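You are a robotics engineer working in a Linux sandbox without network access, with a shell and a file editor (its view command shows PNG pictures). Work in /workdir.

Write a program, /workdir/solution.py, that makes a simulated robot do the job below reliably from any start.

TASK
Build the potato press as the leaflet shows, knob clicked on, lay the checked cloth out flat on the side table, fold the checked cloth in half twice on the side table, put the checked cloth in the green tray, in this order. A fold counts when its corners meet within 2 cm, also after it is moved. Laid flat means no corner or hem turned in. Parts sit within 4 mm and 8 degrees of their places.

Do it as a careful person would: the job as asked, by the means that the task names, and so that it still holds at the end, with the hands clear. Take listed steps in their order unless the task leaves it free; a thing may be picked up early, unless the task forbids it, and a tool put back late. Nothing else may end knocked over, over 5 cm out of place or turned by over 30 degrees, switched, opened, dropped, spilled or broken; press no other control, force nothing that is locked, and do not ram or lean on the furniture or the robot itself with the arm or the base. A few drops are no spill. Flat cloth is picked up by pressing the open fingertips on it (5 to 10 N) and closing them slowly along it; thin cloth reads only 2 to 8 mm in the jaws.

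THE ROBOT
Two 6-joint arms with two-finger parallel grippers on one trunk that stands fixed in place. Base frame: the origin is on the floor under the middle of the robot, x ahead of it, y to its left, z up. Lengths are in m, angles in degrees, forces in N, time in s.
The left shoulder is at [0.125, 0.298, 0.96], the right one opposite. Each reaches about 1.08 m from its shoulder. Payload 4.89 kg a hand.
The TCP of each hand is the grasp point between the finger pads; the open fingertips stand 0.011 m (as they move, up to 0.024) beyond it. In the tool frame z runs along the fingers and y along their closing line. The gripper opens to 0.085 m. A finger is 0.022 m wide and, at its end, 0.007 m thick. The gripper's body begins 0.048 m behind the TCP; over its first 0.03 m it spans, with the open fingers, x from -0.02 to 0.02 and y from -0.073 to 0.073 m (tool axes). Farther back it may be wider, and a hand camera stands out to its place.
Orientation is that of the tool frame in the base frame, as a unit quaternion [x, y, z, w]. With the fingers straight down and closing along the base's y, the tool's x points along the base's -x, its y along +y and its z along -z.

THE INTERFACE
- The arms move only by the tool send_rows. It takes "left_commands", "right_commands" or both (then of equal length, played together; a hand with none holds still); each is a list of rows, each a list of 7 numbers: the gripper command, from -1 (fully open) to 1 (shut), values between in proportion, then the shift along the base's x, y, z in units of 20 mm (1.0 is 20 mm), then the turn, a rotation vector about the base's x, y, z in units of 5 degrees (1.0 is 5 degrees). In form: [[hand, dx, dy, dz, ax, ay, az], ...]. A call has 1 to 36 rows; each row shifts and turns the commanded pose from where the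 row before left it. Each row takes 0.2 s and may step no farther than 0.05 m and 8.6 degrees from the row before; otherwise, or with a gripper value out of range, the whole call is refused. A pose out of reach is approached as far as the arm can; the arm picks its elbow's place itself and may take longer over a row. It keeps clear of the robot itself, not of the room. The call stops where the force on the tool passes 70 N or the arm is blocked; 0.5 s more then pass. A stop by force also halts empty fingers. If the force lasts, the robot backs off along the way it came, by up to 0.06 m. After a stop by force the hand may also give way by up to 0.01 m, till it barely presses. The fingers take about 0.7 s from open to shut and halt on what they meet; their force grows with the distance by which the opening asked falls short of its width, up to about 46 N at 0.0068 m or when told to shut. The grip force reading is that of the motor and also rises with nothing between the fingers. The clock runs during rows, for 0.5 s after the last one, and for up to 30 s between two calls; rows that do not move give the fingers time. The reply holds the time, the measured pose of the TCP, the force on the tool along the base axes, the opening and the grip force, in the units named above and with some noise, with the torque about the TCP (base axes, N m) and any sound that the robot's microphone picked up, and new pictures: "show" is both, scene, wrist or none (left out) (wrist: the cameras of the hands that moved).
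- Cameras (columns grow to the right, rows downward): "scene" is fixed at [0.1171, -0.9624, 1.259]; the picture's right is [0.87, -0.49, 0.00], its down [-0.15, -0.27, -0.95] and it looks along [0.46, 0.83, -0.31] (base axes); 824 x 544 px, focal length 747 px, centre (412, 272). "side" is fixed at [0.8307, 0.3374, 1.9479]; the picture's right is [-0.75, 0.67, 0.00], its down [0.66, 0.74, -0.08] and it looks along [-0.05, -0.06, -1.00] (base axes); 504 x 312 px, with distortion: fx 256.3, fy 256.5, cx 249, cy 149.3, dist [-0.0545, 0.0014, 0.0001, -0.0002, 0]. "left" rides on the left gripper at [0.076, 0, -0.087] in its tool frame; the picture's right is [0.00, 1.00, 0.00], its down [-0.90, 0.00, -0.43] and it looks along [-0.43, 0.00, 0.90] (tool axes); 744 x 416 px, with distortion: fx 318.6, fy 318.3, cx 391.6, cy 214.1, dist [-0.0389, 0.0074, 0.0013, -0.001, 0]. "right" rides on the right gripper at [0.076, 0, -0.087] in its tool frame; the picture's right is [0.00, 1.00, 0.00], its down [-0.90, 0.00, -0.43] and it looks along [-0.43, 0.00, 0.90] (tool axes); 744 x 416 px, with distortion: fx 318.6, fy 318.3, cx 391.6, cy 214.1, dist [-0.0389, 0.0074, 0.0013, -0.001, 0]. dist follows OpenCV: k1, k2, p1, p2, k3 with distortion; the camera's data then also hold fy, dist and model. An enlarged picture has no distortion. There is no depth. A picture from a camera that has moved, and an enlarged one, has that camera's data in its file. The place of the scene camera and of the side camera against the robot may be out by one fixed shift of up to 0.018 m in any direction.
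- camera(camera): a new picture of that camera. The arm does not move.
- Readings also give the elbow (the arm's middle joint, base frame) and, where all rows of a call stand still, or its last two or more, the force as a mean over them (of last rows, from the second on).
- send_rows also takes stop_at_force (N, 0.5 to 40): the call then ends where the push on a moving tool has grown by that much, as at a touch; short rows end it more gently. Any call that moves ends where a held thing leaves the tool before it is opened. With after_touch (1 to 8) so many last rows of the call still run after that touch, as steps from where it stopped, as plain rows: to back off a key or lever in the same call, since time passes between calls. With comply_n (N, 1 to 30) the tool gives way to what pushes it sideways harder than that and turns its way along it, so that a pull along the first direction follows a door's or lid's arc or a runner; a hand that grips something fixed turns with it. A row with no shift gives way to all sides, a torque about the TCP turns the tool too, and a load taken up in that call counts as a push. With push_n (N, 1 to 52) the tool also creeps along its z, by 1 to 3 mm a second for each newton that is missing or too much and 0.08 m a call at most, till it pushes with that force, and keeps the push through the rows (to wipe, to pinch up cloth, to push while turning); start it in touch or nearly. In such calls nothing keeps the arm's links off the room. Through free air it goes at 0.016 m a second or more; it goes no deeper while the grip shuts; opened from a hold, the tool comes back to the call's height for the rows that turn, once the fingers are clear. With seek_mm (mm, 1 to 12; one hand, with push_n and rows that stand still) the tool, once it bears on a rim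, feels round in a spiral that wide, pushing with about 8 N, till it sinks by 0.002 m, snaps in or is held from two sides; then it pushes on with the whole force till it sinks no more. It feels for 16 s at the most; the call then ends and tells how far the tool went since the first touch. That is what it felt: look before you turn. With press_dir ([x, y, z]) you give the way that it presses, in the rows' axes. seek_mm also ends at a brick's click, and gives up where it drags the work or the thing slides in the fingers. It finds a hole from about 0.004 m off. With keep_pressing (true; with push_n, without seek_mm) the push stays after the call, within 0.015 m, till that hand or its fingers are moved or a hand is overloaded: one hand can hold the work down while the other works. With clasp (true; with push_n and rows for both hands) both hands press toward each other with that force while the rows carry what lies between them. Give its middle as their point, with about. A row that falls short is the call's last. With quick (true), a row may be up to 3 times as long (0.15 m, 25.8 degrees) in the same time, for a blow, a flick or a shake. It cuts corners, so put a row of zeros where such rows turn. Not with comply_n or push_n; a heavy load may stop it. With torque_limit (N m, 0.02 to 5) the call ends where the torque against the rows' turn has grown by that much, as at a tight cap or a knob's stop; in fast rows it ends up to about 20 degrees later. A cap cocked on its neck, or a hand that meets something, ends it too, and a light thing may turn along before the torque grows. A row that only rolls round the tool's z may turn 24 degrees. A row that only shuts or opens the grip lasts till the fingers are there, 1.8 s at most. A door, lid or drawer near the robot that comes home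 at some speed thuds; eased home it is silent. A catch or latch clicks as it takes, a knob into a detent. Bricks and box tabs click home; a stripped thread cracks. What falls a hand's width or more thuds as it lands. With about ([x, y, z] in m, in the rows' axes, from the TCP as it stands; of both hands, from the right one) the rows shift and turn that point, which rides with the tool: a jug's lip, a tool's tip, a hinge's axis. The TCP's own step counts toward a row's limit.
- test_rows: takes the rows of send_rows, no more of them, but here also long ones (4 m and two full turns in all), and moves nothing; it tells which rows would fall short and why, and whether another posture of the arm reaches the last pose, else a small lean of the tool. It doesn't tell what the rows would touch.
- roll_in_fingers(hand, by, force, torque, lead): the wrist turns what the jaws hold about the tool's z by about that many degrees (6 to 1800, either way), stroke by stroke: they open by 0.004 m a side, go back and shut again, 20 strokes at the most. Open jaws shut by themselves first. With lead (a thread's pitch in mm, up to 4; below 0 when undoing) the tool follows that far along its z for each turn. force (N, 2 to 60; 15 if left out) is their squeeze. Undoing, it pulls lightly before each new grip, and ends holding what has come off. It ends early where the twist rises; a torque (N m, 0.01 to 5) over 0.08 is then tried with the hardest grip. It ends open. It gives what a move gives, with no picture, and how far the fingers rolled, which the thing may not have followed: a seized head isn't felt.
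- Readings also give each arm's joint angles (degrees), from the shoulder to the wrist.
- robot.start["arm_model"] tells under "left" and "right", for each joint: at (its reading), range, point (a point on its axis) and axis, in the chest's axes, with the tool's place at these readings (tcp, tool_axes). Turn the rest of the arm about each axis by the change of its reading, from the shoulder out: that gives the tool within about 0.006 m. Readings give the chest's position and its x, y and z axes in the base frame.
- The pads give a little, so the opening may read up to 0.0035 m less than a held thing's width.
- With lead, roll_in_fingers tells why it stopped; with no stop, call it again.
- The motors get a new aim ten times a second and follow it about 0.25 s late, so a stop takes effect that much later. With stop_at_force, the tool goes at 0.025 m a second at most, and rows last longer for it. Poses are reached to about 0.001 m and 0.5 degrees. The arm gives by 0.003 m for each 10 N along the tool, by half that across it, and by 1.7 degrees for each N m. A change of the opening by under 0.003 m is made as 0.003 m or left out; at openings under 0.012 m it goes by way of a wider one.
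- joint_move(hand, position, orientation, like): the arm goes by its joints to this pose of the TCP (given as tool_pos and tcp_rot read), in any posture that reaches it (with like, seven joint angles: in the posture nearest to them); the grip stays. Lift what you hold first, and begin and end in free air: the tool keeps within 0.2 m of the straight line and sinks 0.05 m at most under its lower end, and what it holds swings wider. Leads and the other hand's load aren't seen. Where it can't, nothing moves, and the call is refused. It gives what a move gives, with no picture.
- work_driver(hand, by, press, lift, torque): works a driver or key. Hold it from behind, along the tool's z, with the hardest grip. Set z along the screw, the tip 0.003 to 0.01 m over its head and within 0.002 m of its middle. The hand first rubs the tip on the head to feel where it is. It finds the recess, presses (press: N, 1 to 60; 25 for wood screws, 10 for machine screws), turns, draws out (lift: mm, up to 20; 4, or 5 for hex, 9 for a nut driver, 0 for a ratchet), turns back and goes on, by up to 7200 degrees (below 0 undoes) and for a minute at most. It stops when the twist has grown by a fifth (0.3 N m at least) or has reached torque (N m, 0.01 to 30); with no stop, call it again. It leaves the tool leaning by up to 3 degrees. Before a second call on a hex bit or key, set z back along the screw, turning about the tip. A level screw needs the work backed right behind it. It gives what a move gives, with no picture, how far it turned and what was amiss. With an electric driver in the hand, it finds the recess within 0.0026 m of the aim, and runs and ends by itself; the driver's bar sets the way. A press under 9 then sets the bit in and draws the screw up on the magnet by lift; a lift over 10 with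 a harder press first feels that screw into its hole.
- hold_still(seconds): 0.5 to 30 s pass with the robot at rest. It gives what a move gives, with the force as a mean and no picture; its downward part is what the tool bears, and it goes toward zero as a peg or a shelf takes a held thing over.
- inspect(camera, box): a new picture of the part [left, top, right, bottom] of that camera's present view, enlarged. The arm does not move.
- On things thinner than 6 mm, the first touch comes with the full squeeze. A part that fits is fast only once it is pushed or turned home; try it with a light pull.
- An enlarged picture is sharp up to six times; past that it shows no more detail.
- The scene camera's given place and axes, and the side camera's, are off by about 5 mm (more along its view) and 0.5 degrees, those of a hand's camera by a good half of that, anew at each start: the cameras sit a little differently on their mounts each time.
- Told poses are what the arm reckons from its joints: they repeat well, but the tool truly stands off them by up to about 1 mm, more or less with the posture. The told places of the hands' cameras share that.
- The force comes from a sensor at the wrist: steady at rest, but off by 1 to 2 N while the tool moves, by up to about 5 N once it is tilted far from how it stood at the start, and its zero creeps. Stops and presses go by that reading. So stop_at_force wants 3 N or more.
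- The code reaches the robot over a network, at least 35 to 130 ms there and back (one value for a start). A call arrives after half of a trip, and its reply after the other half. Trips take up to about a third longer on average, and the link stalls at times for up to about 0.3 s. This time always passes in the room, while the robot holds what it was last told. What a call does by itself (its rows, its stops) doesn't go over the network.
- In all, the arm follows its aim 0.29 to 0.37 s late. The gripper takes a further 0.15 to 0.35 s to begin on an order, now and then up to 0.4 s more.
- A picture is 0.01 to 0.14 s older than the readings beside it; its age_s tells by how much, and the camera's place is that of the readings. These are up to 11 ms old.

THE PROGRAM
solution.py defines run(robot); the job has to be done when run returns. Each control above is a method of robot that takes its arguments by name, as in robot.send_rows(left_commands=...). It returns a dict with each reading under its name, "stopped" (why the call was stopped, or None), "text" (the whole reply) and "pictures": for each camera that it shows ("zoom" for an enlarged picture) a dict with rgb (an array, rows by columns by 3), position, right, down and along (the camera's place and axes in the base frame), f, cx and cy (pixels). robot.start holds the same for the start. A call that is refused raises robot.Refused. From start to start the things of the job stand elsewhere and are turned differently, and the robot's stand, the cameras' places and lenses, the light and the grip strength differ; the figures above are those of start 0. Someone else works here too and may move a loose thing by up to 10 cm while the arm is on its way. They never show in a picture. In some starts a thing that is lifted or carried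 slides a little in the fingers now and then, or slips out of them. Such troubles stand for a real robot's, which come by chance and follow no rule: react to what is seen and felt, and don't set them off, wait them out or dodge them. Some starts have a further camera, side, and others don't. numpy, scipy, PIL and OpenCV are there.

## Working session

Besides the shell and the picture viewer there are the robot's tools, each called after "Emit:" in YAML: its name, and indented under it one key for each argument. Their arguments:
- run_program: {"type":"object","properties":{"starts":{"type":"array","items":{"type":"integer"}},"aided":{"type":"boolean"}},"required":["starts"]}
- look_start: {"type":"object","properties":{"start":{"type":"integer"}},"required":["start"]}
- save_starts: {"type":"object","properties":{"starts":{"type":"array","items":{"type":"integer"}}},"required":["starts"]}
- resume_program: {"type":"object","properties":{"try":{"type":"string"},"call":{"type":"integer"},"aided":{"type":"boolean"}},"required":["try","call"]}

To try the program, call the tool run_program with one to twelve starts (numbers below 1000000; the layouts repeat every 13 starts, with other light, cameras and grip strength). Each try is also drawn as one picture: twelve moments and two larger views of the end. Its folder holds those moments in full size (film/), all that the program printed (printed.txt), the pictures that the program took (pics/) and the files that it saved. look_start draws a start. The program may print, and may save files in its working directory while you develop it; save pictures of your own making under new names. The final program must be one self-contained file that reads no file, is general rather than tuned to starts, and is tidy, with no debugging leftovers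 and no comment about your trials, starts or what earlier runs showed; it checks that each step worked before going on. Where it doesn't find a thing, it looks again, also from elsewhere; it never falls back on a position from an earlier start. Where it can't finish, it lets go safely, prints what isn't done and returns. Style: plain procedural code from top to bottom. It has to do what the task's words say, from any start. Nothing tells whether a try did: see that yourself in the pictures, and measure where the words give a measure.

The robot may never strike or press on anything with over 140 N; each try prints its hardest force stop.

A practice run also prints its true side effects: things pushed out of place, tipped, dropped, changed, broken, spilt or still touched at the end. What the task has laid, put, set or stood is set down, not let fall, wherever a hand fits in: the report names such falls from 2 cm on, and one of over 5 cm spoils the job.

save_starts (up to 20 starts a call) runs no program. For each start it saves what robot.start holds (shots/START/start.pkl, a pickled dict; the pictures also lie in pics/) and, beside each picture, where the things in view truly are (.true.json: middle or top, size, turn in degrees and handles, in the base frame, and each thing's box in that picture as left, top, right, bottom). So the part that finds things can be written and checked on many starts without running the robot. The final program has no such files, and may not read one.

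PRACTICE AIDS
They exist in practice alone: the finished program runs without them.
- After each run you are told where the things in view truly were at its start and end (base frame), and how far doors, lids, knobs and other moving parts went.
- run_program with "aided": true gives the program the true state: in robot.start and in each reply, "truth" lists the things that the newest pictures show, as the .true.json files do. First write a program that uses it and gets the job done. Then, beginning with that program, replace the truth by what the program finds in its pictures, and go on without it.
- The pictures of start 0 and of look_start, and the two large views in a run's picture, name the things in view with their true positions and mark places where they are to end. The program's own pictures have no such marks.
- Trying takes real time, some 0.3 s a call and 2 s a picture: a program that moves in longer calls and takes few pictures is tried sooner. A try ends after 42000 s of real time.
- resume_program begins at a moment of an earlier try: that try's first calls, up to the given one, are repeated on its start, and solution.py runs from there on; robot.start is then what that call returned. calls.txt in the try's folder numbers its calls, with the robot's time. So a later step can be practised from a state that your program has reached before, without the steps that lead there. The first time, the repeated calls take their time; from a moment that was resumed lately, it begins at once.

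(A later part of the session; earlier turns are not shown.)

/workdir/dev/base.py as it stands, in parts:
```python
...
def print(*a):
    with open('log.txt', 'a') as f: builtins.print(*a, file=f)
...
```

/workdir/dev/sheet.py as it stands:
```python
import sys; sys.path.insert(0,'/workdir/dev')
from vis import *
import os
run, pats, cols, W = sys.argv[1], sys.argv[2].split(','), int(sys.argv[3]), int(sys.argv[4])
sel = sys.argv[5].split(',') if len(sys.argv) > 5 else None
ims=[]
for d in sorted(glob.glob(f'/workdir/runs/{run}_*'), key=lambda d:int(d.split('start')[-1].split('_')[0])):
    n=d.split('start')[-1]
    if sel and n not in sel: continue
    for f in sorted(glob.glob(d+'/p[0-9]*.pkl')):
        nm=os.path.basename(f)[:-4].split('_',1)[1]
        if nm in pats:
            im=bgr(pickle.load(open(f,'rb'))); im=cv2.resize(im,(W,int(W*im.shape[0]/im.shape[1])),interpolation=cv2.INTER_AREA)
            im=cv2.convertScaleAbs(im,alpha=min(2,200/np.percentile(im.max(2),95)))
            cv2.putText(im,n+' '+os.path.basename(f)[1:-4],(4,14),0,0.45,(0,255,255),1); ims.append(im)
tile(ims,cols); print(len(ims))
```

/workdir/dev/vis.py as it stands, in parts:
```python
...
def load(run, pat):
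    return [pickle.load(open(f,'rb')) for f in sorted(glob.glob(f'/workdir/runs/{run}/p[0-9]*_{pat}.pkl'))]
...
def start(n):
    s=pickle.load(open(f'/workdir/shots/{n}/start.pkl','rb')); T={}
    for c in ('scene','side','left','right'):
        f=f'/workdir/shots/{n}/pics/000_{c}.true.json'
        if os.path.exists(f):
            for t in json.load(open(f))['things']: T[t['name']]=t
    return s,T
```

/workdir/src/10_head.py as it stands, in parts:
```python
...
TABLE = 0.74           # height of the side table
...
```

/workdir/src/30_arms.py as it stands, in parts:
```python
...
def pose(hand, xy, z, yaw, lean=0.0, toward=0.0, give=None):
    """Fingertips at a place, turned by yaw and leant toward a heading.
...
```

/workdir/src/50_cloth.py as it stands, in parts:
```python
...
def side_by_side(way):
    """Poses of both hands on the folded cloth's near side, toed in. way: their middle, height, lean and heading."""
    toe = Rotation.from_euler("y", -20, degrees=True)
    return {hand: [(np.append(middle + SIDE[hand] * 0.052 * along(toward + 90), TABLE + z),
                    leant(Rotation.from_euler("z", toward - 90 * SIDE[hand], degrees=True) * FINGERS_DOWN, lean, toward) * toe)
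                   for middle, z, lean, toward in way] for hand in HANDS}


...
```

Emit:
run_program:
  starts: [104,105,106,107,108,110,111,112,113,114,115,116]
  aided: true

```text
start 104: the program ran to its end; ended at 38 s after 31 calls; force stops 0; side effects: none; picture: runs/019_start104/film.png
truly, at the start (base frame, m): press beaker middle [0.871, 0.436, 0.777], turned 27.0 degrees; press sieve middle [0.883, 0.665, 0.775], turned -50.0 degrees; press plunger middle [0.741, 0.639, 0.789], turned 76.0 degrees; guide lid middle [0.746, 0.454, 0.751], turned -90.0 degrees; press knob middle [0.671, 0.362, 0.755], turned -75.0 degrees; checked cloth middle [0.858, 0.165, 0.759], its own corners [[0.773, 0.204, 0.749], [0.833, 0.106, 0.741], [0.955, 0.112, 0.741], [0.897, 0.312, 0.741]], 28% lying open; side table top [0.895, 0.2, 0.74], turned -90.0 degrees; cloth tray top [0.909, -0.182, 0.744], turned -58.0 degrees; door lever middle [0.489, 0.972, 1.021], turned to -0.0 degrees (shut 0.0, open 40.0)
truly, at the end (base frame, m): press beaker middle [0.871, 0.436, 0.777], turned 27.0 degrees; press sieve middle [0.883, 0.665, 0.775], turned -50.0 degrees; press plunger middle [0.741, 0.639, 0.789], turned 76.0 degrees; guide lid middle [0.746, 0.454, 0.751], turned -90.0 degrees; press knob middle [0.671, 0.362, 0.755], turned -75.0 degrees; checked cloth middle [0.858, 0.165, 0.759], its own corners [[0.773, 0.204, 0.749], [0.833, 0.106, 0.741], [0.955, 0.112, 0.741], [0.897, 0.312, 0.741]], 28% lying open; side table top [0.895, 0.2, 0.74], turned -90.0 degrees; cloth tray top [0.909, -0.182, 0.744], turned -58.0 degrees
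truly, parts that move: door lever turns from 0 (shut) to 40 (open) degrees: -0 at the start, -0 to -0 on the way, -0 at the end
Not done: build the press, lay the cloth flat, fold it twice, put it in the tray (the views of the lid do not agree)

start 105: the program ran to its end; ended at 370 s after 215 calls; force stops 0; side effects: none; picture: runs/019_start105/film.png
truly, at the start (base frame, m): press beaker middle [0.868, 0.509, 0.777], turned 35.0 degrees; press sieve middle [0.884, 0.684, 0.775], turned -173.0 degrees; press plunger middle [0.764, 0.662, 0.789], turned 48.0 degrees; guide lid middle [0.738, 0.516, 0.751], turned -85.0 degrees; press knob middle [0.851, 0.386, 0.755], turned 57.0 degrees; checked cloth middle [0.905, 0.207, 0.76], its own corners [[0.807, 0.223, 0.75], [0.872, 0.164, 0.741], [0.994, 0.139, 0.741], [0.984, 0.364, 0.747]], 32% lying open; side table top [0.895, 0.2, 0.74], turned -90.0 degrees; cloth tray top [0.868, -0.178, 0.744], turned -65.0 degrees; door lever middle [0.489, 0.972, 1.021], turned to -0.0 degrees (shut 0.0, open 40.0)
truly, at the end (base frame, m): press beaker middle [0.864, 0.548, 0.777], turned 32.0 degrees; press sieve middle [0.865, 0.547, 0.805], turned 149.0 degrees; press plunger middle [0.866, 0.547, 0.822], turned 9.0 degrees; guide lid middle [0.866, 0.547, 0.845], turned -127.0 degrees; press knob middle [0.866, 0.547, 0.873], turned -71.0 degrees; checked cloth middle [0.664, 0.048, 0.748], its own corners [[0.779, 0.036, 0.741], [0.777, 0.073, 0.741], [0.719, 0.17, 0.745], [0.725, 0.1, 0.753]], 33% lying open; side table top [0.895, 0.2, 0.74], turned -90.0 degrees; cloth tray top [0.868, -0.178, 0.744], turned -65.0 degrees; green tray middle [0.868, -0.178, 0.752], turned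 -65.0 degrees
truly, parts that move: door lever turns from 0 (shut) to 40 (open) degrees: -0 at the start, -0 to -0 on the way, -0 at the end
Not done: fold it twice, put it in the tray (the corners of the second fold do not meet)

start 106: the program ran to its end; ended at 518 s after 277 calls; force stops 0; side effects: none; picture: runs/019_start106/film.png
truly, at the start (base frame, m): press beaker middle [0.781, 0.367, 0.777], turned -83.0 degrees; press sieve middle [0.876, 0.505, 0.775], turned -29.0 degrees; press plunger middle [0.739, 0.72, 0.789], turned -128.0 degrees; guide lid middle [0.718, 0.555, 0.751], turned -119.0 degrees; press knob middle [0.642, 0.39, 0.755], turned -62.0 degrees; checked cloth middle [0.922, 0.186, 0.76], its own corners [[0.837, 0.208, 0.761], [0.894, 0.136, 0.741], [1.01, 0.121, 0.741], [0.974, 0.35, 0.741]], 29% lying open; side table top [0.895, 0.2, 0.74], turned -90.0 degrees; cloth tray top [0.865, -0.165, 0.744], turned -71.0 degrees; door lever middle [0.489, 0.972, 1.021], turned to -0.0 degrees (shut 0.0, open 40.0)
truly, at the end (base frame, m): press beaker middle [0.784, 0.557, 0.777], turned -84.0 degrees; press sieve middle [0.785, 0.556, 0.805], turned -65.0 degrees; press plunger middle [0.785, 0.557, 0.822], turned -163.0 degrees; guide lid middle [0.785, 0.556, 0.845], turned -155.0 degrees; press knob middle [0.785, 0.557, 0.873], turned -97.0 degrees; checked cloth middle [0.656, 0.092, 0.745], its own corners [[0.741, 0.169, 0.746], [0.723, 0.178, 0.741], [0.71, 0.193, 0.741], [0.708, 0.157, 0.759]], 28% lying open; side table top [0.895, 0.2, 0.74], turned -90.0 degrees; cloth tray top [0.865, -0.165, 0.744], turned -71.0 degrees; green tray middle [0.865, -0.165, 0.752], turned -71.0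 degrees
truly, parts that move: door lever turns from 0 (shut) to 40 (open) degrees: -0 at the start, -0 to -0 on the way, -0 at the end
Not done: fold it twice, put it in the tray (the corners of the second fold do not meet)

start 107: the program ran to its end; ended at 375 s after 200 calls; force stops 0; side effects: none; picture: runs/019_start107/film.png
truly, at the start (base frame, m): press beaker middle [0.817, 0.53, 0.777], turned 169.0 degrees; press sieve middle [0.876, 0.699, 0.775], turned 37.0 degrees; press plunger middle [0.726, 0.694, 0.789], turned 96.0 degrees; guide lid middle [0.646, 0.539, 0.751], turned -51.0 degrees; press knob middle [0.812, 0.414, 0.755], turned -63.0 degrees; checked cloth middle [0.887, 0.206, 0.762], its own corners [[0.796, 0.22, 0.749], [0.854, 0.148, 0.741], [0.96, 0.128, 0.741], [0.965, 0.355, 0.762]], 29% lying open; side table top [0.895, 0.2, 0.74], turned -90.0 degrees; cloth tray top [0.848, -0.153, 0.744], turned -117.0 degrees; green tray middle [0.848, -0.153, 0.752], turned -117.0 degrees
truly, at the end (base frame, m): press beaker middle [0.808, 0.575, 0.777], turned 171.0 degrees; press sieve middle [0.808, 0.573, 0.805], turned 4.0 degrees; press plunger middle [0.809, 0.572, 0.822], turned 63.0 degrees; guide lid middle [0.809, 0.572, 0.845], turned -88.0 degrees; press knob middle [0.809, 0.572, 0.873], turned 159.0 degrees; checked cloth middle [0.657, 0.106, 0.743], its own corners [[0.744, 0.181, 0.741], [0.742, 0.177, 0.743], [0.714, 0.202, 0.75], [0.701, 0.176, 0.741]], 27% lying open; side table top [0.895, 0.2, 0.74], turned -90.0 degrees; cloth tray top [0.848, -0.153, 0.744], turned -117.0 degrees; green tray middle [0.848, -0.153, 0.752], turned -117.0 degrees
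truly, parts that move: door lever turns from 0 (shut) to 40 (open) degrees: -0 at the start, -0 to -0 on the way, -0 at the end
Not done: put it in the tray (an arm fell short of its aim)

start 108: the program ran to its end; ended at 547 s after 264 calls; force stops 0; side effects: none; picture: runs/019_start108/film.png
truly, at the start (base frame, m): press beaker middle [0.765, 0.409, 0.777], turned 36.0 degrees; press sieve middle [0.895, 0.638, 0.775], turned -49.0 degrees; press plunger middle [0.773, 0.607, 0.789], turned 89.0 degrees; guide lid middle [0.663, 0.624, 0.751], turned -162.0 degrees; press knob middle [0.652, 0.451, 0.755], turned 24.0 degrees; checked cloth middle [0.819, 0.182, 0.76], its own corners [[0.744, 0.226, 0.741], [0.78, 0.135, 0.741], [0.916, 0.113, 0.741], [0.9, 0.333, 0.741]], 31% lying open; side table top [0.895, 0.2, 0.74], turned -90.0 degrees; cloth tray top [0.889, -0.061, 0.744], turned -97.0 degrees
truly, at the end (base frame, m): press beaker middle [0.782, 0.645, 0.777], turned 39.0 degrees; press sieve middle [0.781, 0.644, 0.805], turned -96.0 degrees; press plunger middle [0.781, 0.644, 0.822], turned 72.0 degrees; guide lid middle [0.781, 0.644, 0.845], turned 167.0 degrees; press knob middle [0.781, 0.644, 0.873], turned -12.0 degrees; checked cloth middle [0.798, 0.274, 0.742], its own corners [[0.963, 0.123, 0.758], [0.645, 0.106, 0.748], [0.632, 0.372, 0.741], [0.952, 0.393, 0.755]], 87% lying open; side table top [0.895, 0.2, 0.74], turned -90.0 degrees; cloth tray top [0.889, -0.061, 0.744], turned -97.0 degrees
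truly, parts that move: door lever turns from 0 (shut) to 40 (open) degrees: -0 at the start, -0 to -0 on the way, -0 at the end
Not done: lay the cloth flat, fold it twice, put it in the tray (an arm fell short of its aim)

start 110: the program ran to its end; ended at 518 s after 268 calls; force stops 0; side effects: none; picture: runs/019_start110/film.png
truly, at the start (base frame, m): press beaker middle [0.796, 0.457, 0.777], turned -80.0 degrees; press sieve middle [0.876, 0.642, 0.775], turned -85.0 degrees; press plunger middle [0.696, 0.701, 0.789], turned 137.0 degrees; guide lid middle [0.656, 0.552, 0.751], turned -46.0 degrees; press knob middle [0.67, 0.332, 0.755], turned -8.0 degrees; checked cloth middle [0.827, 0.216, 0.76], its own corners [[0.733, 0.242, 0.746], [0.797, 0.165, 0.741], [0.935, 0.163, 0.741], [0.826, 0.347, 0.741]], 27% lying open; side table top [0.895, 0.25, 0.74], turned -90.0 degrees; cloth tray top [0.792, -0.116, 0.744], turned -65.0 degrees; green tray middle [0.792, -0.116, 0.752], turned -65.0 degrees
truly, at the end (base frame, m): press beaker middle [0.783, 0.608, 0.777], turned -79.0 degrees; press sieve middle [0.782, 0.607, 0.805], turned -118.0 degrees; press plunger middle [0.783, 0.607, 0.822], turned 103.0 degrees; guide lid middle [0.783, 0.607, 0.845], turned -80.0 degrees; press knob middle [0.783, 0.607, 0.873], turned -42.0 degrees; checked cloth middle [0.804, 0.227, 0.741], its own corners [[0.968, 0.063, 0.748], [0.639, 0.061, 0.741], [0.642, 0.398, 0.741], [0.955, 0.385, 0.758]], 97% lying open; side table top [0.895, 0.25, 0.74], turned -90.0 degrees; cloth tray top [0.792, -0.116, 0.744], turned -65.0 degrees; green tray middle [0.792, -0.116, 0.752], turned -65.0 degrees
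truly, parts that move: door lever turns from 0 (shut) to 40 (open) degrees: -0 at the start, -0 to -0 on the way, -0 at the end
Not done: lay the cloth flat, fold it twice, put it in the tray (the cloth is not in the fingers as it should be)

start 111: the program ran to its end; ended at 553 s after 287 calls; force stops 0; side effects: none; picture: runs/019_start111/film.png
truly, at the start (base frame, m): press beaker middle [0.867, 0.447, 0.777], turned -80.0 degrees; press sieve middle [0.904, 0.587, 0.775], turned -84.0 degrees; press plunger middle [0.789, 0.657, 0.789], turned -11.0 degrees; guide lid middle [0.74, 0.393, 0.751], turned 11.0 degrees; press knob middle [0.656, 0.511, 0.755], turned 64.0 degrees; checked cloth middle [0.847, 0.15, 0.765], its own corners [[0.778, 0.184, 0.741], [0.834, 0.091, 0.741], [0.926, 0.086, 0.741], [0.846, 0.267, 0.764]], 18% lying open; side table top [0.895, 0.2, 0.74], turned -90.0 degrees; cloth tray top [0.826, -0.069, 0.744], turned -104.0 degrees; green tray middle [0.826, -0.069, 0.752], turned -104.0 degrees
truly, at the end (base frame, m): press beaker middle [0.83, 0.643, 0.777], turned -79.0 degrees; press sieve middle [0.831, 0.642, 0.805], turned -88.0 degrees; press plunger middle [0.831, 0.64, 0.822], turned -45.0 degrees; guide lid middle [0.83, 0.64, 0.845], turned -105.0 degrees; press knob middle [0.831, 0.64, 0.873], turned 30.0 degrees; checked cloth middle [0.787, 0.263, 0.741], its own corners [[0.947, 0.092, 0.741], [0.962, 0.413, 0.75], [0.628, 0.44, 0.741], [0.618, 0.104, 0.741]], 99% lying open; side table top [0.895, 0.2, 0.74], turned -90.0 degrees; cloth tray top [0.826, -0.069, 0.744], turned -104.0 degrees; green tray middle [0.826, -0.069, 0.752], turned -104.0 degrees
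truly, parts that move: door lever turns from 0 (shut) to 40 (open) degrees: -0 at the start, -0 to -0 on the way, -0 at the end
Not done: lay the cloth flat, fold it twice, put it in the tray (the cloth is not in the fingers as it should be)

start 112: the program ran to its end; ended at 340 s after 192 calls; force stops 0; side effects: none; picture: runs/019_start112/film.png
truly, at the start (base frame, m): press beaker middle [0.9, 0.451, 0.777], turned -45.0 degrees; press sieve middle [0.899, 0.63, 0.775], turned -164.0 degrees; press plunger middle [0.696, 0.642, 0.789], turned 173.0 degrees; guide lid middle [0.69, 0.423, 0.751], turned 70.0 degrees; press knob middle [0.789, 0.468, 0.755], turned 10.0 degrees; checked cloth middle [0.861, 0.169, 0.761], its own corners [[0.777, 0.214, 0.752], [0.827, 0.123, 0.741], [0.923, 0.07, 0.741], [0.964, 0.299, 0.741]], 30% lying open; side table top [0.895, 0.2, 0.74], turned -90.0 degrees; cloth tray top [0.858, -0.164, 0.744], turned -116.0 degrees; green tray middle [0.858, -0.164, 0.752], turned -116.0 degrees
truly, at the end (base frame, m): press beaker middle [0.878, 0.563, 0.777], turned -42.0 degrees; press sieve middle [0.878, 0.561, 0.805], turned 164.0 degrees; press plunger middle [0.879, 0.56, 0.822], turned 141.0 degrees; guide lid middle [0.878, 0.56, 0.845], turned -6.0 degrees; press knob middle [0.879, 0.56, 0.873], turned -36.0 degrees; checked cloth middle [0.651, 0.094, 0.743], its own corners [[0.723, 0.178, 0.742], [0.721, 0.175, 0.744], [0.711, 0.189, 0.748], [0.715, 0.174, 0.741]], 27% lying open; side table top [0.895, 0.2, 0.74], turned -90.0 degrees; cloth tray top [0.858, -0.164, 0.744], turned -116.0 degrees; green tray middle [0.858, -0.164, 0.752], turned -116.0 degrees
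truly, parts that move: door lever turns from 0 (shut) to 40 (open) degrees: -0 at the start, -0 to -0 on the way, -0 at the end
Not done: fold it twice, put it in the tray (the corners of the second fold do not meet)

start 113: the program ran to its end; ended at 561 s after 289 calls; force stops 0; side effects: none; picture: runs/019_start113/film.png
truly, at the start (base frame, m): press beaker middle [0.878, 0.494, 0.777], turned -58.0 degrees; press sieve middle [0.882, 0.663, 0.775], turned -1.0 degrees; press plunger middle [0.745, 0.585, 0.789], turned -90.0 degrees; guide lid middle [0.708, 0.346, 0.751], turned 179.0 degrees; press knob middle [0.666, 0.676, 0.755], turned -113.0 degrees; checked cloth middle [0.828, 0.141, 0.762], its own corners [[0.738, 0.175, 0.748], [0.795, 0.091, 0.741], [0.908, 0.054, 0.741], [0.908, 0.291, 0.741]], 31% lying open; side table top [0.895, 0.2, 0.74], turned -90.0 degrees; cloth tray top [0.839, -0.081, 0.744], turned -94.0 degrees; door middle [0.2, 0.972, 0.999], turned to 0.0 degrees (shut 0.0, open 100.0); door lever middle [0.489, 0.972, 1.021], turned to -0.0 degrees (shut 0.0, open 40.0); green tray middle [0.839, -0.081, 0.752], turned -94.0 degrees
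truly, at the end (base frame, m): press beaker middle [0.857, 0.619, 0.777], turned -60.0 degrees; press sieve middle [0.857, 0.619, 0.805], turned -29.0 degrees; press plunger middle [0.858, 0.62, 0.822], turned -171.0 degrees; guide lid middle [0.858, 0.62, 0.845], turned 144.0 degrees; press knob middle [0.858, 0.62, 0.873], turned -149.0 degrees; checked cloth middle [0.801, 0.226, 0.741], its own corners [[0.951, 0.401, 0.756], [0.98, 0.078, 0.752], [0.648, 0.044, 0.741], [0.645, 0.367, 0.756]], 99% lying open; side table top [0.895, 0.2, 0.74], turned -90.0 degrees; cloth tray top [0.839, -0.081, 0.744], turned -94.0 degrees
truly, parts that move: door turns from 0 (shut) to 100 (open) degrees: 0 at the start, 0 to 0 on the way, 0 at the end; door lever turns from 0 (shut) to 40 (open) degrees: -0 at the start, -0 to -0 on the way, -0 at the end
Not done: lay the cloth flat, fold it twice, put it in the tray (the cloth is not in the fingers as it should be)

start 114: the program ran to its end; ended at 410 s after 222 calls; force stops 0; side effects: none; picture: runs/019_start114/film.png
truly, at the start (base frame, m): press beaker middle [0.886, 0.443, 0.777], turned -88.0 degrees; press sieve middle [0.908, 0.598, 0.775], turned -135.0 degrees; press plunger middle [0.776, 0.543, 0.789], turned -99.0 degrees; guide lid middle [0.714, 0.41, 0.751], turned -15.0 degrees; press knob middle [0.66, 0.645, 0.755], turned -79.0 degrees; checked cloth middle [0.907, 0.173, 0.76], its own corners [[0.812, 0.186, 0.741], [0.896, 0.115, 0.741], [1.013, 0.124, 0.741], [0.911, 0.348, 0.741]], 35% lying open; side table top [0.895, 0.2, 0.74], turned -90.0 degrees; cloth tray top [0.891, -0.086, 0.744], turned -99.0 degrees
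truly, at the end (base frame, m): press beaker middle [0.857, 0.618, 0.777], turned -90.0 degrees; press sieve middle [0.858, 0.617, 0.805], turned 173.0 degrees; press plunger middle [0.859, 0.617, 0.822], turned -94.0 degrees; guide lid middle [0.858, 0.617, 0.845], turned -52.0 degrees; press knob middle [0.859, 0.617, 0.873], turned -117.0 degrees; checked cloth middle [0.657, 0.154, 0.746], its own corners [[0.743, 0.23, 0.741], [0.728, 0.215, 0.741], [0.717, 0.25, 0.741], [0.699, 0.227, 0.766]], 27% lying open; side table top [0.895, 0.2, 0.74], turned -90.0 degrees; cloth tray top [0.891, -0.086, 0.744], turned -99.0 degrees
Not done: put it in the tray (an arm fell short of its aim)

start 115: the program ran to its end; ended at 443 s after 246 calls; force stops 0; side effects: none; picture: runs/019_start115/film.png
truly, at the start (base frame, m): press beaker middle [0.678, 0.304, 0.777], turned 115.0 degrees; press sieve middle [0.896, 0.579, 0.775], turned 109.0 degrees; press plunger middle [0.685, 0.686, 0.789], turned -166.0 degrees; guide lid middle [0.745, 0.504, 0.751], turned -92.0 degrees; press knob middle [0.765, 0.403, 0.755], turned -91.0 degrees; checked cloth middle [0.868, 0.136, 0.762], its own corners [[0.776, 0.176, 0.741], [0.844, 0.078, 0.741], [0.947, 0.069, 0.741], [0.885, 0.293, 0.741]], 30% lying open; side table top [0.895, 0.2, 0.74], turned -90.0 degrees; cloth tray top [0.838, -0.102, 0.744], turned -120.0 degrees; green tray middle [0.838, -0.102, 0.752], turned -120.0 degrees
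truly, at the end (base frame, m): press beaker middle [0.736, 0.628, 0.777], turned 115.0 degrees; press sieve middle [0.736, 0.629, 0.805], turned 74.0 degrees; press plunger middle [0.737, 0.629, 0.822], turned 157.0 degrees; guide lid middle [0.736, 0.629, 0.845], turned -83.0 degrees; press knob middle [0.737, 0.629, 0.873], turned -81.0 degrees; checked cloth middle [0.661, 0.147, 0.745], its own corners [[0.76, 0.212, 0.741], [0.726, 0.234, 0.742], [0.722, 0.241, 0.742], [0.705, 0.211, 0.766]], 28% lying open; side table top [0.895, 0.2, 0.74], turned -90.0 degrees; cloth tray top [0.838, -0.102, 0.744], turned -120.0 degrees; green tray middle [0.838, -0.102, 0.752], turned -120.0 degrees
truly, parts that move: door lever turns from 0 (shut) to 40 (open) degrees: -0 at the start, -0 to -0 on the way, -0 at the end
Not done: put it in the tray (an arm fell short of its aim)

start 116: the program ran to its end; ended at 549 s after 296 calls; force stops 0; side effects: none; picture: runs/019_start116/film.png
truly, at the start (base frame, m): press beaker middle [0.874, 0.477, 0.777], turned -55.0 degrees; press sieve middle [0.862, 0.625, 0.775], turned -125.0 degrees; press plunger middle [0.718, 0.647, 0.789], turned -43.0 degrees; guide lid middle [0.717, 0.505, 0.751], turned -90.0 degrees; press knob middle [0.673, 0.352, 0.755], turned 111.0 degrees; checked cloth middle [0.818, 0.136, 0.766], its own corners [[0.75, 0.177, 0.748], [0.785, 0.082, 0.741], [0.913, 0.06, 0.744], [0.792, 0.208, 0.78]], 19% lying open; side table top [0.895, 0.2, 0.74], turned -90.0 degrees; cloth tray top [0.925, -0.111, 0.744], turned -69.0 degrees
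truly, at the end (base frame, m): press beaker middle [0.851, 0.61, 0.777], turned -56.0 degrees; press sieve middle [0.851, 0.609, 0.805], turned -159.0 degrees; press plunger middle [0.852, 0.608, 0.822], turned -78.0 degrees; guide lid middle [0.852, 0.607, 0.845], turned -126.0 degrees; press knob middle [0.852, 0.608, 0.873], turned 76.0 degrees; checked cloth middle [0.87, 0.253, 0.748], its own corners [[0.987, 0.383, 0.753], [0.747, 0.257, 0.742], [0.956, 0.037, 0.754], [0.72, 0.252, 0.745]], 41% lying open; side table top [0.895, 0.2, 0.74], turned -90.0 degrees; cloth tray top [0.925, -0.111, 0.744], turned -69.0 degrees
truly, parts that move: door lever turns from 0 (shut) to 40 (open) degrees: -0 at the start, -0 to -0 on the way, -0 at the end
Not done: lay the cloth flat, fold it twice, put it in the tray (the cloth is not in the fingers as it should be)
```

```bash
cd /workdir; python dev/sum.py 019 | sed 's/fingers as it should be/nohold/g; s/rm fell short of its aim/short/g' | cut -c1-640; grep 'mount_error\|outline' runs/019_start104/log.txt | cut -c1-120 | head -12
```

```text
104 
105 L0.32 tipw2.4 tipw2.0 L0.85 hemw2.4,2.4 L1.0:1,15,18,11 h16 hemw2.4,2.4 L1.0:20,1,1,10 h8 foncw2.4,2.4 foldo[-3,1,1 -12,-5,15] fagaw3.6 arche[-3,0,1 -14,-4,15] fagaw10.9 f2hang=117/104 foldagain=146/146(60,134,12) <fold_again: second fold do not meet>
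106 L0.29 tipw1.9 tipw1.7 L0.9 hemw1.9,2.4 L0.91:5,3,9,1 hemw1.9,2.4 L0.9 hemw1.9,2.4 L0.92:8,3,13,1 hemw1.9,2.4 L0.9 hemw1.9,2.4 L0.91:7,3,23,1 hemw1.9,2.4 L0.98:10,1,6,13 h5 foncw2.4,2.4 foldo[-3,4,2 -15,-6,10] fagaw4.8 arche[-3,3,2 -18,-5,9] fagaw4.8 f2hang=35/25 foldagain=40/39(33,36,18) <fold_again: second fold do not meet>
107 L0.29 tipw1.9 tipw2.9 L0.87 hemw1.6,2.6 L0.99:1,13,5,2 h3 foncw2.6,2.6 foldo[1,0,3 -2,8,7] fagaw3.5 arche[1,-1,3 -2,9,8] fagaw3.5 f2hang=46/45 foldagain=43/43(43,26,9) <put_in_tray:short>
108 L0.31 tipw2.0 tipw3.2 L0.55 <take_hem:short> L0.55 tipw1.6 tipw2.0 L0.71 hemw3.6,2.4 L0.89 hemw5.2,2.4 L0.88 hemw2.0,2.0 L0.91:1,4,3,12 hemw4.4,2.4 L0.86 hemw2.8,1.6 L0.91:1,2,7,8 hemw6.0,2.4
110 L0.27 tipw1.6 draw L0.33 tipw2.4 tipw1.6 L0.76 hemw1.6,2.4 L0.99:1,16,12,1 h10 hemw2.4,1.6 L1.0:4,1,1,21 h19 hemw1.6,0.0 <take_hem: nohold> L0.99:5,-12,1,20 hemw2.4,2.4 L0.98:1,1,6,1 hemw2.4,2.4 L0.89 hemw2.0,2.4 L0.9 hemw2.4,2.7
111 <put_on:id is not in the fingers> <take:the lid has moved> L0.18 tipw1.3 draw L0.24 tipw2.0 tipw1.7 L0.64 hemw0.0,2.3 <take_hem: nohold> L0.62 tipw1.7 tipw2.0 L0.75 hemw2.3,2.6 L0.88 hemw2.3,4.3 L0.87 hemw2.3,2.3 L0.85 hemw2.0,2.3 L0.91:5,15,4,4 hemw2.3,2.0
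112 L0.3 tipw2.4 tipw1.8 L0.87 hemw1.8,1.8 L0.99:3,11,3,1 h2 foncw2.8,2.4 foldo[2,2,1 13,21,6] fagaw2.4 arche[1,1,1 -1,10,8] fagaw6.3 f2hang=27/26 foldagain=17/17(12,15,7) <fold_again: second fold do not meet>
113 <put_on:ve is not in the fingers> <take:the knob has moved> L0.31 tipw2.3 tipw1.2 L0.66 hemw1.6,2.3 L0.71 hemw0.0,1.6 <take_hem: nohold> L0.71 tipw3.1 tipw2.0 L0.82 hemw2.0,2.3 L0.91:3,4,1,13 hemw2.0,2.3 L0.85 hemw2.3,2.3 L0.91:3,4,1,16 hemw2.0,2.3 L0.87 hemw2.3,2.3
114 L0.35 tipw2.3 tipw2.1 L0.85 hemw2.3,2.3 L0.97:1,19,17,1 h17 hemw2.3,1.6 L0.98:17,1,2,20 h10 foncw2.3,2.3 foldo[-3,4,2 -23,-9,22] fagaw5.7 arche[-3,3,2 -26,-5,22] fagaw3.6 f2hang=51/37 foldagain=50/44(44,35,25) <put_in_tray:short>
115 <take:the lid has moved> L0.3 tipw2.0 draw L0.41 tipw2.0 tipw2.0 L0.85 hemw2.4,2.4 L1.0:1,16,16,1 h15 hemw2.4,2.4 L0.99:20,1,1,20 h10 foncw2.4,2.4 foldo[-5,2,0 -29,-12,21] fagaw2.0 arche[-2,0,2 -33,-10,21] fagaw4.0 f2hang=59/41 foldagain=60/55(55,30,25) <put_in_tray:short>
116 <take:the sieve has moved> L0.19 tipw2.0 draw L0.22 tipw2.4 tipw1.6 L0.61 hemw2.0,2.4 <spread:short> L0.28 tipw0.0 tipw2.4 draw L0.31 tipw0.0 tipw6.8 draw L0.33 tipw1.2 tipw2.8 L0.49 hemw1.6,0.0 <take_hem: nohold> L0.47 tipw1.6 tipw0.8 tipw2.4 L0.37 tipw2.8 tipw2.4
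OK outline ['lid'] ([0.7464, 0.4541], 0.9)
OK outline ['lid'] ([0.7476, 0.457], 0.0)
OK outline ['lid'] ([0.7464, 0.4538], 0.83)
OK outline ['lid'] ([0.7478, 0.4571], 0.0)
OK outline ['lid'] ([0.7463, 0.454], 0.87)
OK outline ['lid'] ([0.7479, 0.4569], 0.0)
OK outline ['lid'] ([0.7465, 0.454], 0.83)
OK outline ['lid'] ([0.7477, 0.4573], 0.0)
```

```bash
cd /workdir && for s in 107 114; do sed -n '/OK fold_again/,$p' runs/019_start$s/log.txt | grep -v 'pic\|park' | cut -c1-330 | head -9; done; python dev/sheet.py 019 findcloth-layflatZ 9 176 106,108,110,111,113,116
```

```text
OK fold_again [] 
  353.7 #192 search/find_tray/put_in_tray 5 l [741,0,1130] F[0,0,0] w84.8  
OK tray_in [] ([0.8425, -0.1509], 63.4)
  357.3 #194 put_in_tray 12 l [711,202,941] F[0,0,0] w49.9  
  360.7 #195 put_in_tray 13 l [712,152,900] F[-1,0,0] w49.9 r [711,50,900] F[0,1,0] w50.6  
  363.2 #196 put_in_tray 13 l [590,154,791] F[-1,-1,1] w49.9 r [578,49,787] F[1,2,1] w50.6  ODD ['left hand out of reach, approached as far as the arm can: row 9 (row 9: joint 4 at its end (1 is at the shoulder); short by 0.014 m and 1.0 degrees)']
FAIL put_in_tray [] an arm fell short of its aim
OK give_up_hold [] 
OK give_up_hold [] 
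OK fold_again [] 
  387.8 #214 search/find_tray/put_in_tray 6 l [740,-1,1130] F[0,0,-1] w85.3  
OK tray_in [] ([0.888, -0.0867], 81.5)
  391.2 #216 put_in_tray 12 l [714,246,940] F[0,-1,0] w49.9  
  394.8 #217 put_in_tray 13 l [714,197,900] F[1,-2,1] w49.9 r [714,94,900] F[1,0,0] w50.4  
  397.2 #218 put_in_tray 13 l [602,197,796] F[1,-4,-2] w49.9 r [594,92,792] F[2,0,0] w50.4  ODD ['left hand out of reach, approached as far as the arm can: row 8 (row 8: joint 4 at its end (1 is at the shoulder); short by 0.009 m and 1.0 degrees)']
FAIL put_in_tray [] an arm fell short of its aim
OK give_up_hold [] 
OK give_up_hold [] 
53
```

View /workdir/m.png

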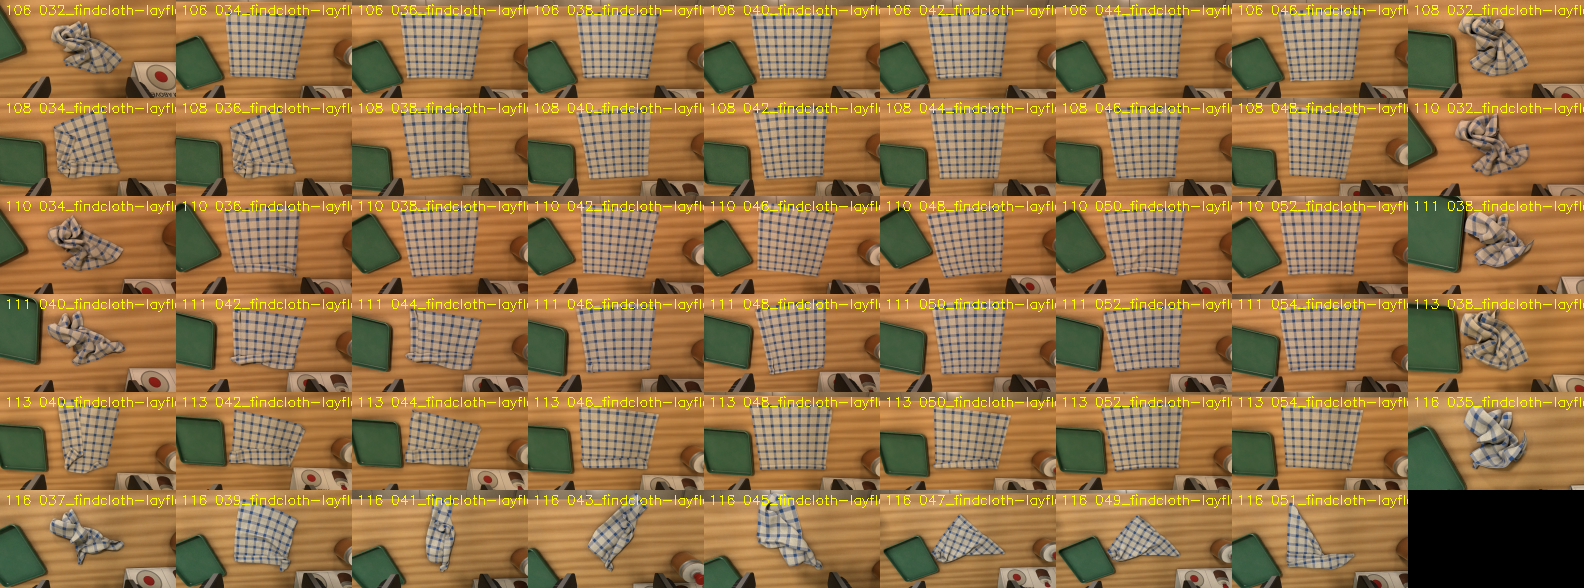

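```bash
cd /workdir && python - <<'E'
import pickle,numpy as np
s=pickle.load(open('shots/1/start.pkl','rb'))
m=s['arm_model']
for h in ('left','right'):
    print(h,{k:v for k,v in m[h].items() if k!='joints'} if isinstance(m[h],dict) else '')
    for j in (m[h]['joints'] if isinstance(m[h],dict) and 'joints' in m[h] else []): print('  ',j)
print([k for k in s if 'chest' in k], s['left_tool_pos'])
E
cat dev/vis.py | head -30; ls runs | grep '^01[01]' | tr '\n' ' '
```

```text
left {'at': [-26.82, -10.62, 0.0, 116.84, 106.2, 89.97, -26.73], 'range': [[-170.0, 170.0], [-95.0, 112.0], [0.0, 0.0], [2.0, 164.0], [-66.0, 273.0], [-170.0, 170.0], [-175.0, 175.0]], 'point': [[0.06, 0.42, 0.0], [0.1223, 0.2968, 0.0], [0.1223, 0.2968, 0.0], [-0.0067, 0.3784, 0.4177], [0.3292, 0.5482, 0.3082], [0.3865, 0.4349, 0.3082], [0.4757, 0.48, 0.2082]], 'axis': [[0.0, 0.0, -1.0], [-0.4512, 0.8924, 0.0], [0.0, 0.0, 0.0], [-0.4512, 0.8924, 0.0], [0.4512, -0.8924, 0.0], [0.8924, 0.4512, -0.0004], [0.0001, 0.0007, 1.0]], 'slides': [False, False, False, False, False, False, False], 'tcp': [0.4757, 0.4799, 0.0661], 'tool_axes': [[-1.0, -0.0016, 0.0001], [-0.0016, 1.0, -0.0007], [-0.0001, -0.0007, -1.0]]}
right {'at': [29.35, 23.7, 0.0, 81.22, 104.91, 90.01, 29.35], 'range': [[-170.0, 170.0], [-95.0, 112.0], [0.0, 0.0], [2.0, 164.0], [-66.0, 273.0], [-170.0, 170.0], [-175.0, 175.0]], 'point': [[0.06, -0.42, 0.0], [-0.0076, -0.2997, 0.0], [-0.0076, -0.2997, 0.0], [0.2055, -0.3302, 0.3892], [0.5356, -0.1445, 0.2883], [0.4734, -0.0338, 0.2883], [0.5606, 0.0152, 0.1883]], 'axis': [[0.0, 0.0, 1.0], [-0.4901, 0.8716, 0.0], [0.0, 0.0, 0.0], [-0.4901, 0.8716, 0.0], [0.4901, -0.8716, 0.0], [-0.8717, -0.4901, 0.0], [0.0001, -0.0002, -1.0]], 'slides': [False, False, False, False, False, False, False], 'tcp':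 [0.5606, 0.0151, 0.0462], 'tool_axes': [[-1.0, 0.0001, -0.0001], [0.0001, 1.0, -0.0002], [0.0001, -0.0002, -1.0]]}
['chest position', 'chest axes'] [0.4756, 0.4799, 1.0261]
import numpy as np, cv2, pickle, glob
def load(run, pat):
    return [pickle.load(open(f,'rb')) for f in sorted(glob.glob(f'/workdir/runs/{run}/p[0-9]*_{pat}.pkl'))]
def proj(p, X):
    d = np.asarray(X,float) - p['position']
    z = d @ p['along']; x = d @ p['right'] / z; y = d @ p['down'] / z
    if 'dist' in p:
        k1,k2,p1,p2,_ = p['dist']; r2=x*x+y*y; s=1+k1*r2+k2*r2*r2
        x,y = x*s+2*p1*x*y+p2*(r2+2*x*x), y*s+p1*(r2+2*y*y)+2*p2*x*y
    return np.stack([x*p['f']+p['cx'], y*p.get('fy',p['f'])+p['cy']],-1)
def tr(p,name):
    for t in p['truth'] or []:
        if t['name']==name: return t
def bgr(p): return np.ascontiguousarray(p['rgb'][:,:,::-1])
def tile(ims, cols, f='/workdir/m.png'):
    H=max(i.shape[0] for i in ims); W=max(i.shape[1] for i in ims)
    ims=[cv2.copyMakeBorder(i if i.ndim==3 else cv2.cvtColor(i,cv2.COLOR_GRAY2BGR),0,H-i.shape[0],0,W-i.shape[1],0) for i in ims]
    while len(ims)%cols: ims.append(np.zeros_like(ims[0]))
    cv2.imwrite(f,np.vstack([np.hstack(ims[i:i+cols]) for i in range(0,len(ims),cols)]))
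def rect(p, x0,x1,y0,y1, z, res=0.001):
    X,Y=np.meshgrid(np.arange(x1,x0,-res),np.arange(y1,y0,-res),indexing='ij')
    u=proj(p,np.stack([X,Y,np.full_like(X,z)],-1)).astype(np.float32)
    return cv2.remap(p['rgb'],u[...,0],u[...,1],cv2.INTER_LINEAR)
def bright(im): return cv2.convertScaleAbs(np.ascontiguousarray(im[...,::-1]),alpha=min(2.5,210/np.percentile(im.max(2),97)))
import json,os
def start(n):
    s=pickle.load(open(f'/workdir/shots/{n}/start.pkl','rb')); T={}
    for c in ('scene','side','left','right'):
        f=f'/workdir/shots/{n}/pics/000_{c}.true.json'
        if os.path.exists(f):
010_start0 010_start1 010_start13 010_start14 010_start16 010_start21 010_start26 010_start27 010_start29 010_start3 010_start34 010_start8 011_start0 011_start1 011_start13 011_start14 011_start16 011_start21 011_start26 011_start27 011_start29 011_start3 011_start34 011_start8 
```

```bash
cd /workdir && cat > dev/kin.py <<'E'
"""exact kinematics (offline)"""
import pickle, numpy as np
from scipy.spatial.transform import Rotation as Rot
M=pickle.load(open('/workdir/shots/1/start.pkl','rb'))['arm_model']
IDX=[0,1,3,4,5,6]
def model(h):
    m=M[h]; return [np.array(m[k],float)[IDX] for k in ('at','range','point','axis')]+[np.array(m['tcp']),np.array(m['tool_axes']).T]
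MOD={h:model(h) for h in M}
def fk(h,q):
    at,rg,P,A,t,T=MOD[h]; R=np.eye(3); o=np.zeros(3); ps=[]; ax=[]
    for i in range(6):
        ps.append(R@P[i]+o); ax.append(R@A[i]); r=Rot.from_rotvec(A[i]*np.radians(q[i]-at[i])).as_matrix()
        o=o+R@(P[i]-r@P[i]); R=R@r
    up=np.array([0,0,.96])
    return R@t+o+up, R@T, np.array(ps)+up, np.array(ax)
def ik(h,p,R,q):
    q=np.array(q,float)
    for _ in range(60):
        t,T,ps,ax=fk(h,q); e=np.r_[p-t,0.3*Rot.from_matrix(R@T.T).as_rotvec()]
        if np.linalg.norm(e)<2e-4: break
        J=np.vstack([np.cross(ax,t-ps).T,0.3*ax.T]); d=J.T@np.linalg.solve(J@J.T+1e-4*np.eye(6),e)
        q+=np.degrees(d*min(1,0.3/np.abs(d).max()))
    return q,np.linalg.norm(e)
def home(h): return MOD[h][0].copy()
def margin(h,q):
    rg=MOD[h][1]; m=np.minimum(q-rg[:,0],rg[:,1]-q); return m.min(),int(m.argmin())+1
def track(h,poses,q=None,tip=0.024):
    """poses: (tip point, Rotation)"""
    q=home(h) if q is None else q; out=[]
    for p,R in poses:
        t0,T0,_,_=fk(h,q); t1=p-R.apply([0,0,tip]); sw=(R*Rot.from_matrix(T0).inv()).as_rotvec()
        n=1+int(max(np.linalg.norm(t1-t0)/.06,np.linalg.norm(sw)/.25))
        for s in np.arange(1,n+1)/n: q,e=ik(h,t0+s*(t1-t0),Rot.from_rotvec(s*sw).as_matrix()@T0,q)
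        out.append((q.copy(),e))
    return out
E
cat > /tmp/k.py <<'E'
import glob,sys; sys.path.insert(0,'/workdir/dev')
from kin import *
exec(''.join(open(f).read() for f in sorted(glob.glob('/workdir/src/*.py'))))
np.set_printoptions(suppress=True,linewidth=200)
for y in (0.10,0.145):
    W=[(0.12,0.16,30),(0.08,0.09,68),(0.04,0.07,72),(0.0,0.052,77),(-0.03,0.04,78),(-0.03,0.002,77),(-0.002,-0.004,73)]
    P=side_by_side([((0.594+w[0],y),w[1],w[2],0) for w in W])['left']
    for w,(q,e) in zip(W,track('left',[pose('left',(0.71,y+0.1),0.94,-90)]+P)[1:]): print(w,q.round(0),round(e,4),margin('left',q))
for y in (0.16,0.23,0.28):
    P=[pose('left',(0.78,y),0.92,-90)]+[pose('left',(0.594+x,y),TABLE+z,-90,l) for x,z,l in ((0.105,0.032,38),(0.03,0.013,62),(-0.003,0.008,70))]
    print(y,[q.round(0) for q,e in track('left',P)][-2:])
E
python /tmp/k.py
```

```text
(0.12, 0.16, 30) [  5.  25. 110. 167.  72. -86.] 0.0 (np.float64(53.74489887683758), 3)
(0.08, 0.09, 68) [  6.  52. 124. 245.  76. -88.] 0.0 (np.float64(28.37079948605404), 4)
(0.04, 0.07, 72) [  7.  58. 127. 258.  77. -88.] 0.0 (np.float64(14.98480143869915), 4)
(0.0, 0.052, 77) [  8.  66. 128. 272.  78. -88.] 0.0 (np.float64(0.9146574831868861), 4)
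(-0.03, 0.04, 78) [  9.  71. 130. 279.  79. -88.] 0.0 (np.float64(-5.920406759241359), 4)
(-0.03, 0.002, 77) [  9.  76. 126. 280.  79. -88.] 0.0 (np.float64(-6.886671469039754), 4)
(-0.002, -0.004, 73) [  8.  73. 125. 271.  78. -88.] 0.0 (np.float64(1.6680258594196857), 4)
(0.12, 0.16, 30) [ -0.  24. 113. 166.  70. -90.] 0.0 (np.float64(51.46346296892294), 3)
(0.08, 0.09, 68) [ -0.  52. 127. 247.  70. -90.] 0.0 (np.float64(26.49582479825591), 4)
(0.04, 0.07, 72) [ -0.  59. 130. 261.  70. -90.] 0.0 (np.float64(12.31602906891635), 4)
(0.0, 0.052, 77) [ -0.  68. 131. 276.  70. -90.] 0.0 (np.float64(-2.722121635264159), 4)
(-0.03, 0.04, 78) [ -0.  72. 133. 283.  70. -90.] 0.0 (np.float64(-10.269971548474416), 4)
(-0.03, 0.002, 77) [ -0.  78. 129. 284.  70. -90.] 0.0 (np.float64(-11.074246034746352), 4)
(-0.002, -0.004, 73) [ -0.  74. 128. 275.  70. -90.] 0.0 (np.float64(-1.7957575442068219), 4)
0.16 [array([ 20.,  58., 124., 243., 107., -80.]), array([ 22.,  66., 124., 258., 111., -82.])]
0.23 [array([  9.,  59., 129., 250.,  98., -86.]), array([ 11.,  68., 129., 267., 100., -86.])]
0.28 [array([  1.,  60., 132., 254.,  91., -90.]), array([  1.,  70., 133., 272.,  91., -90.])]
```

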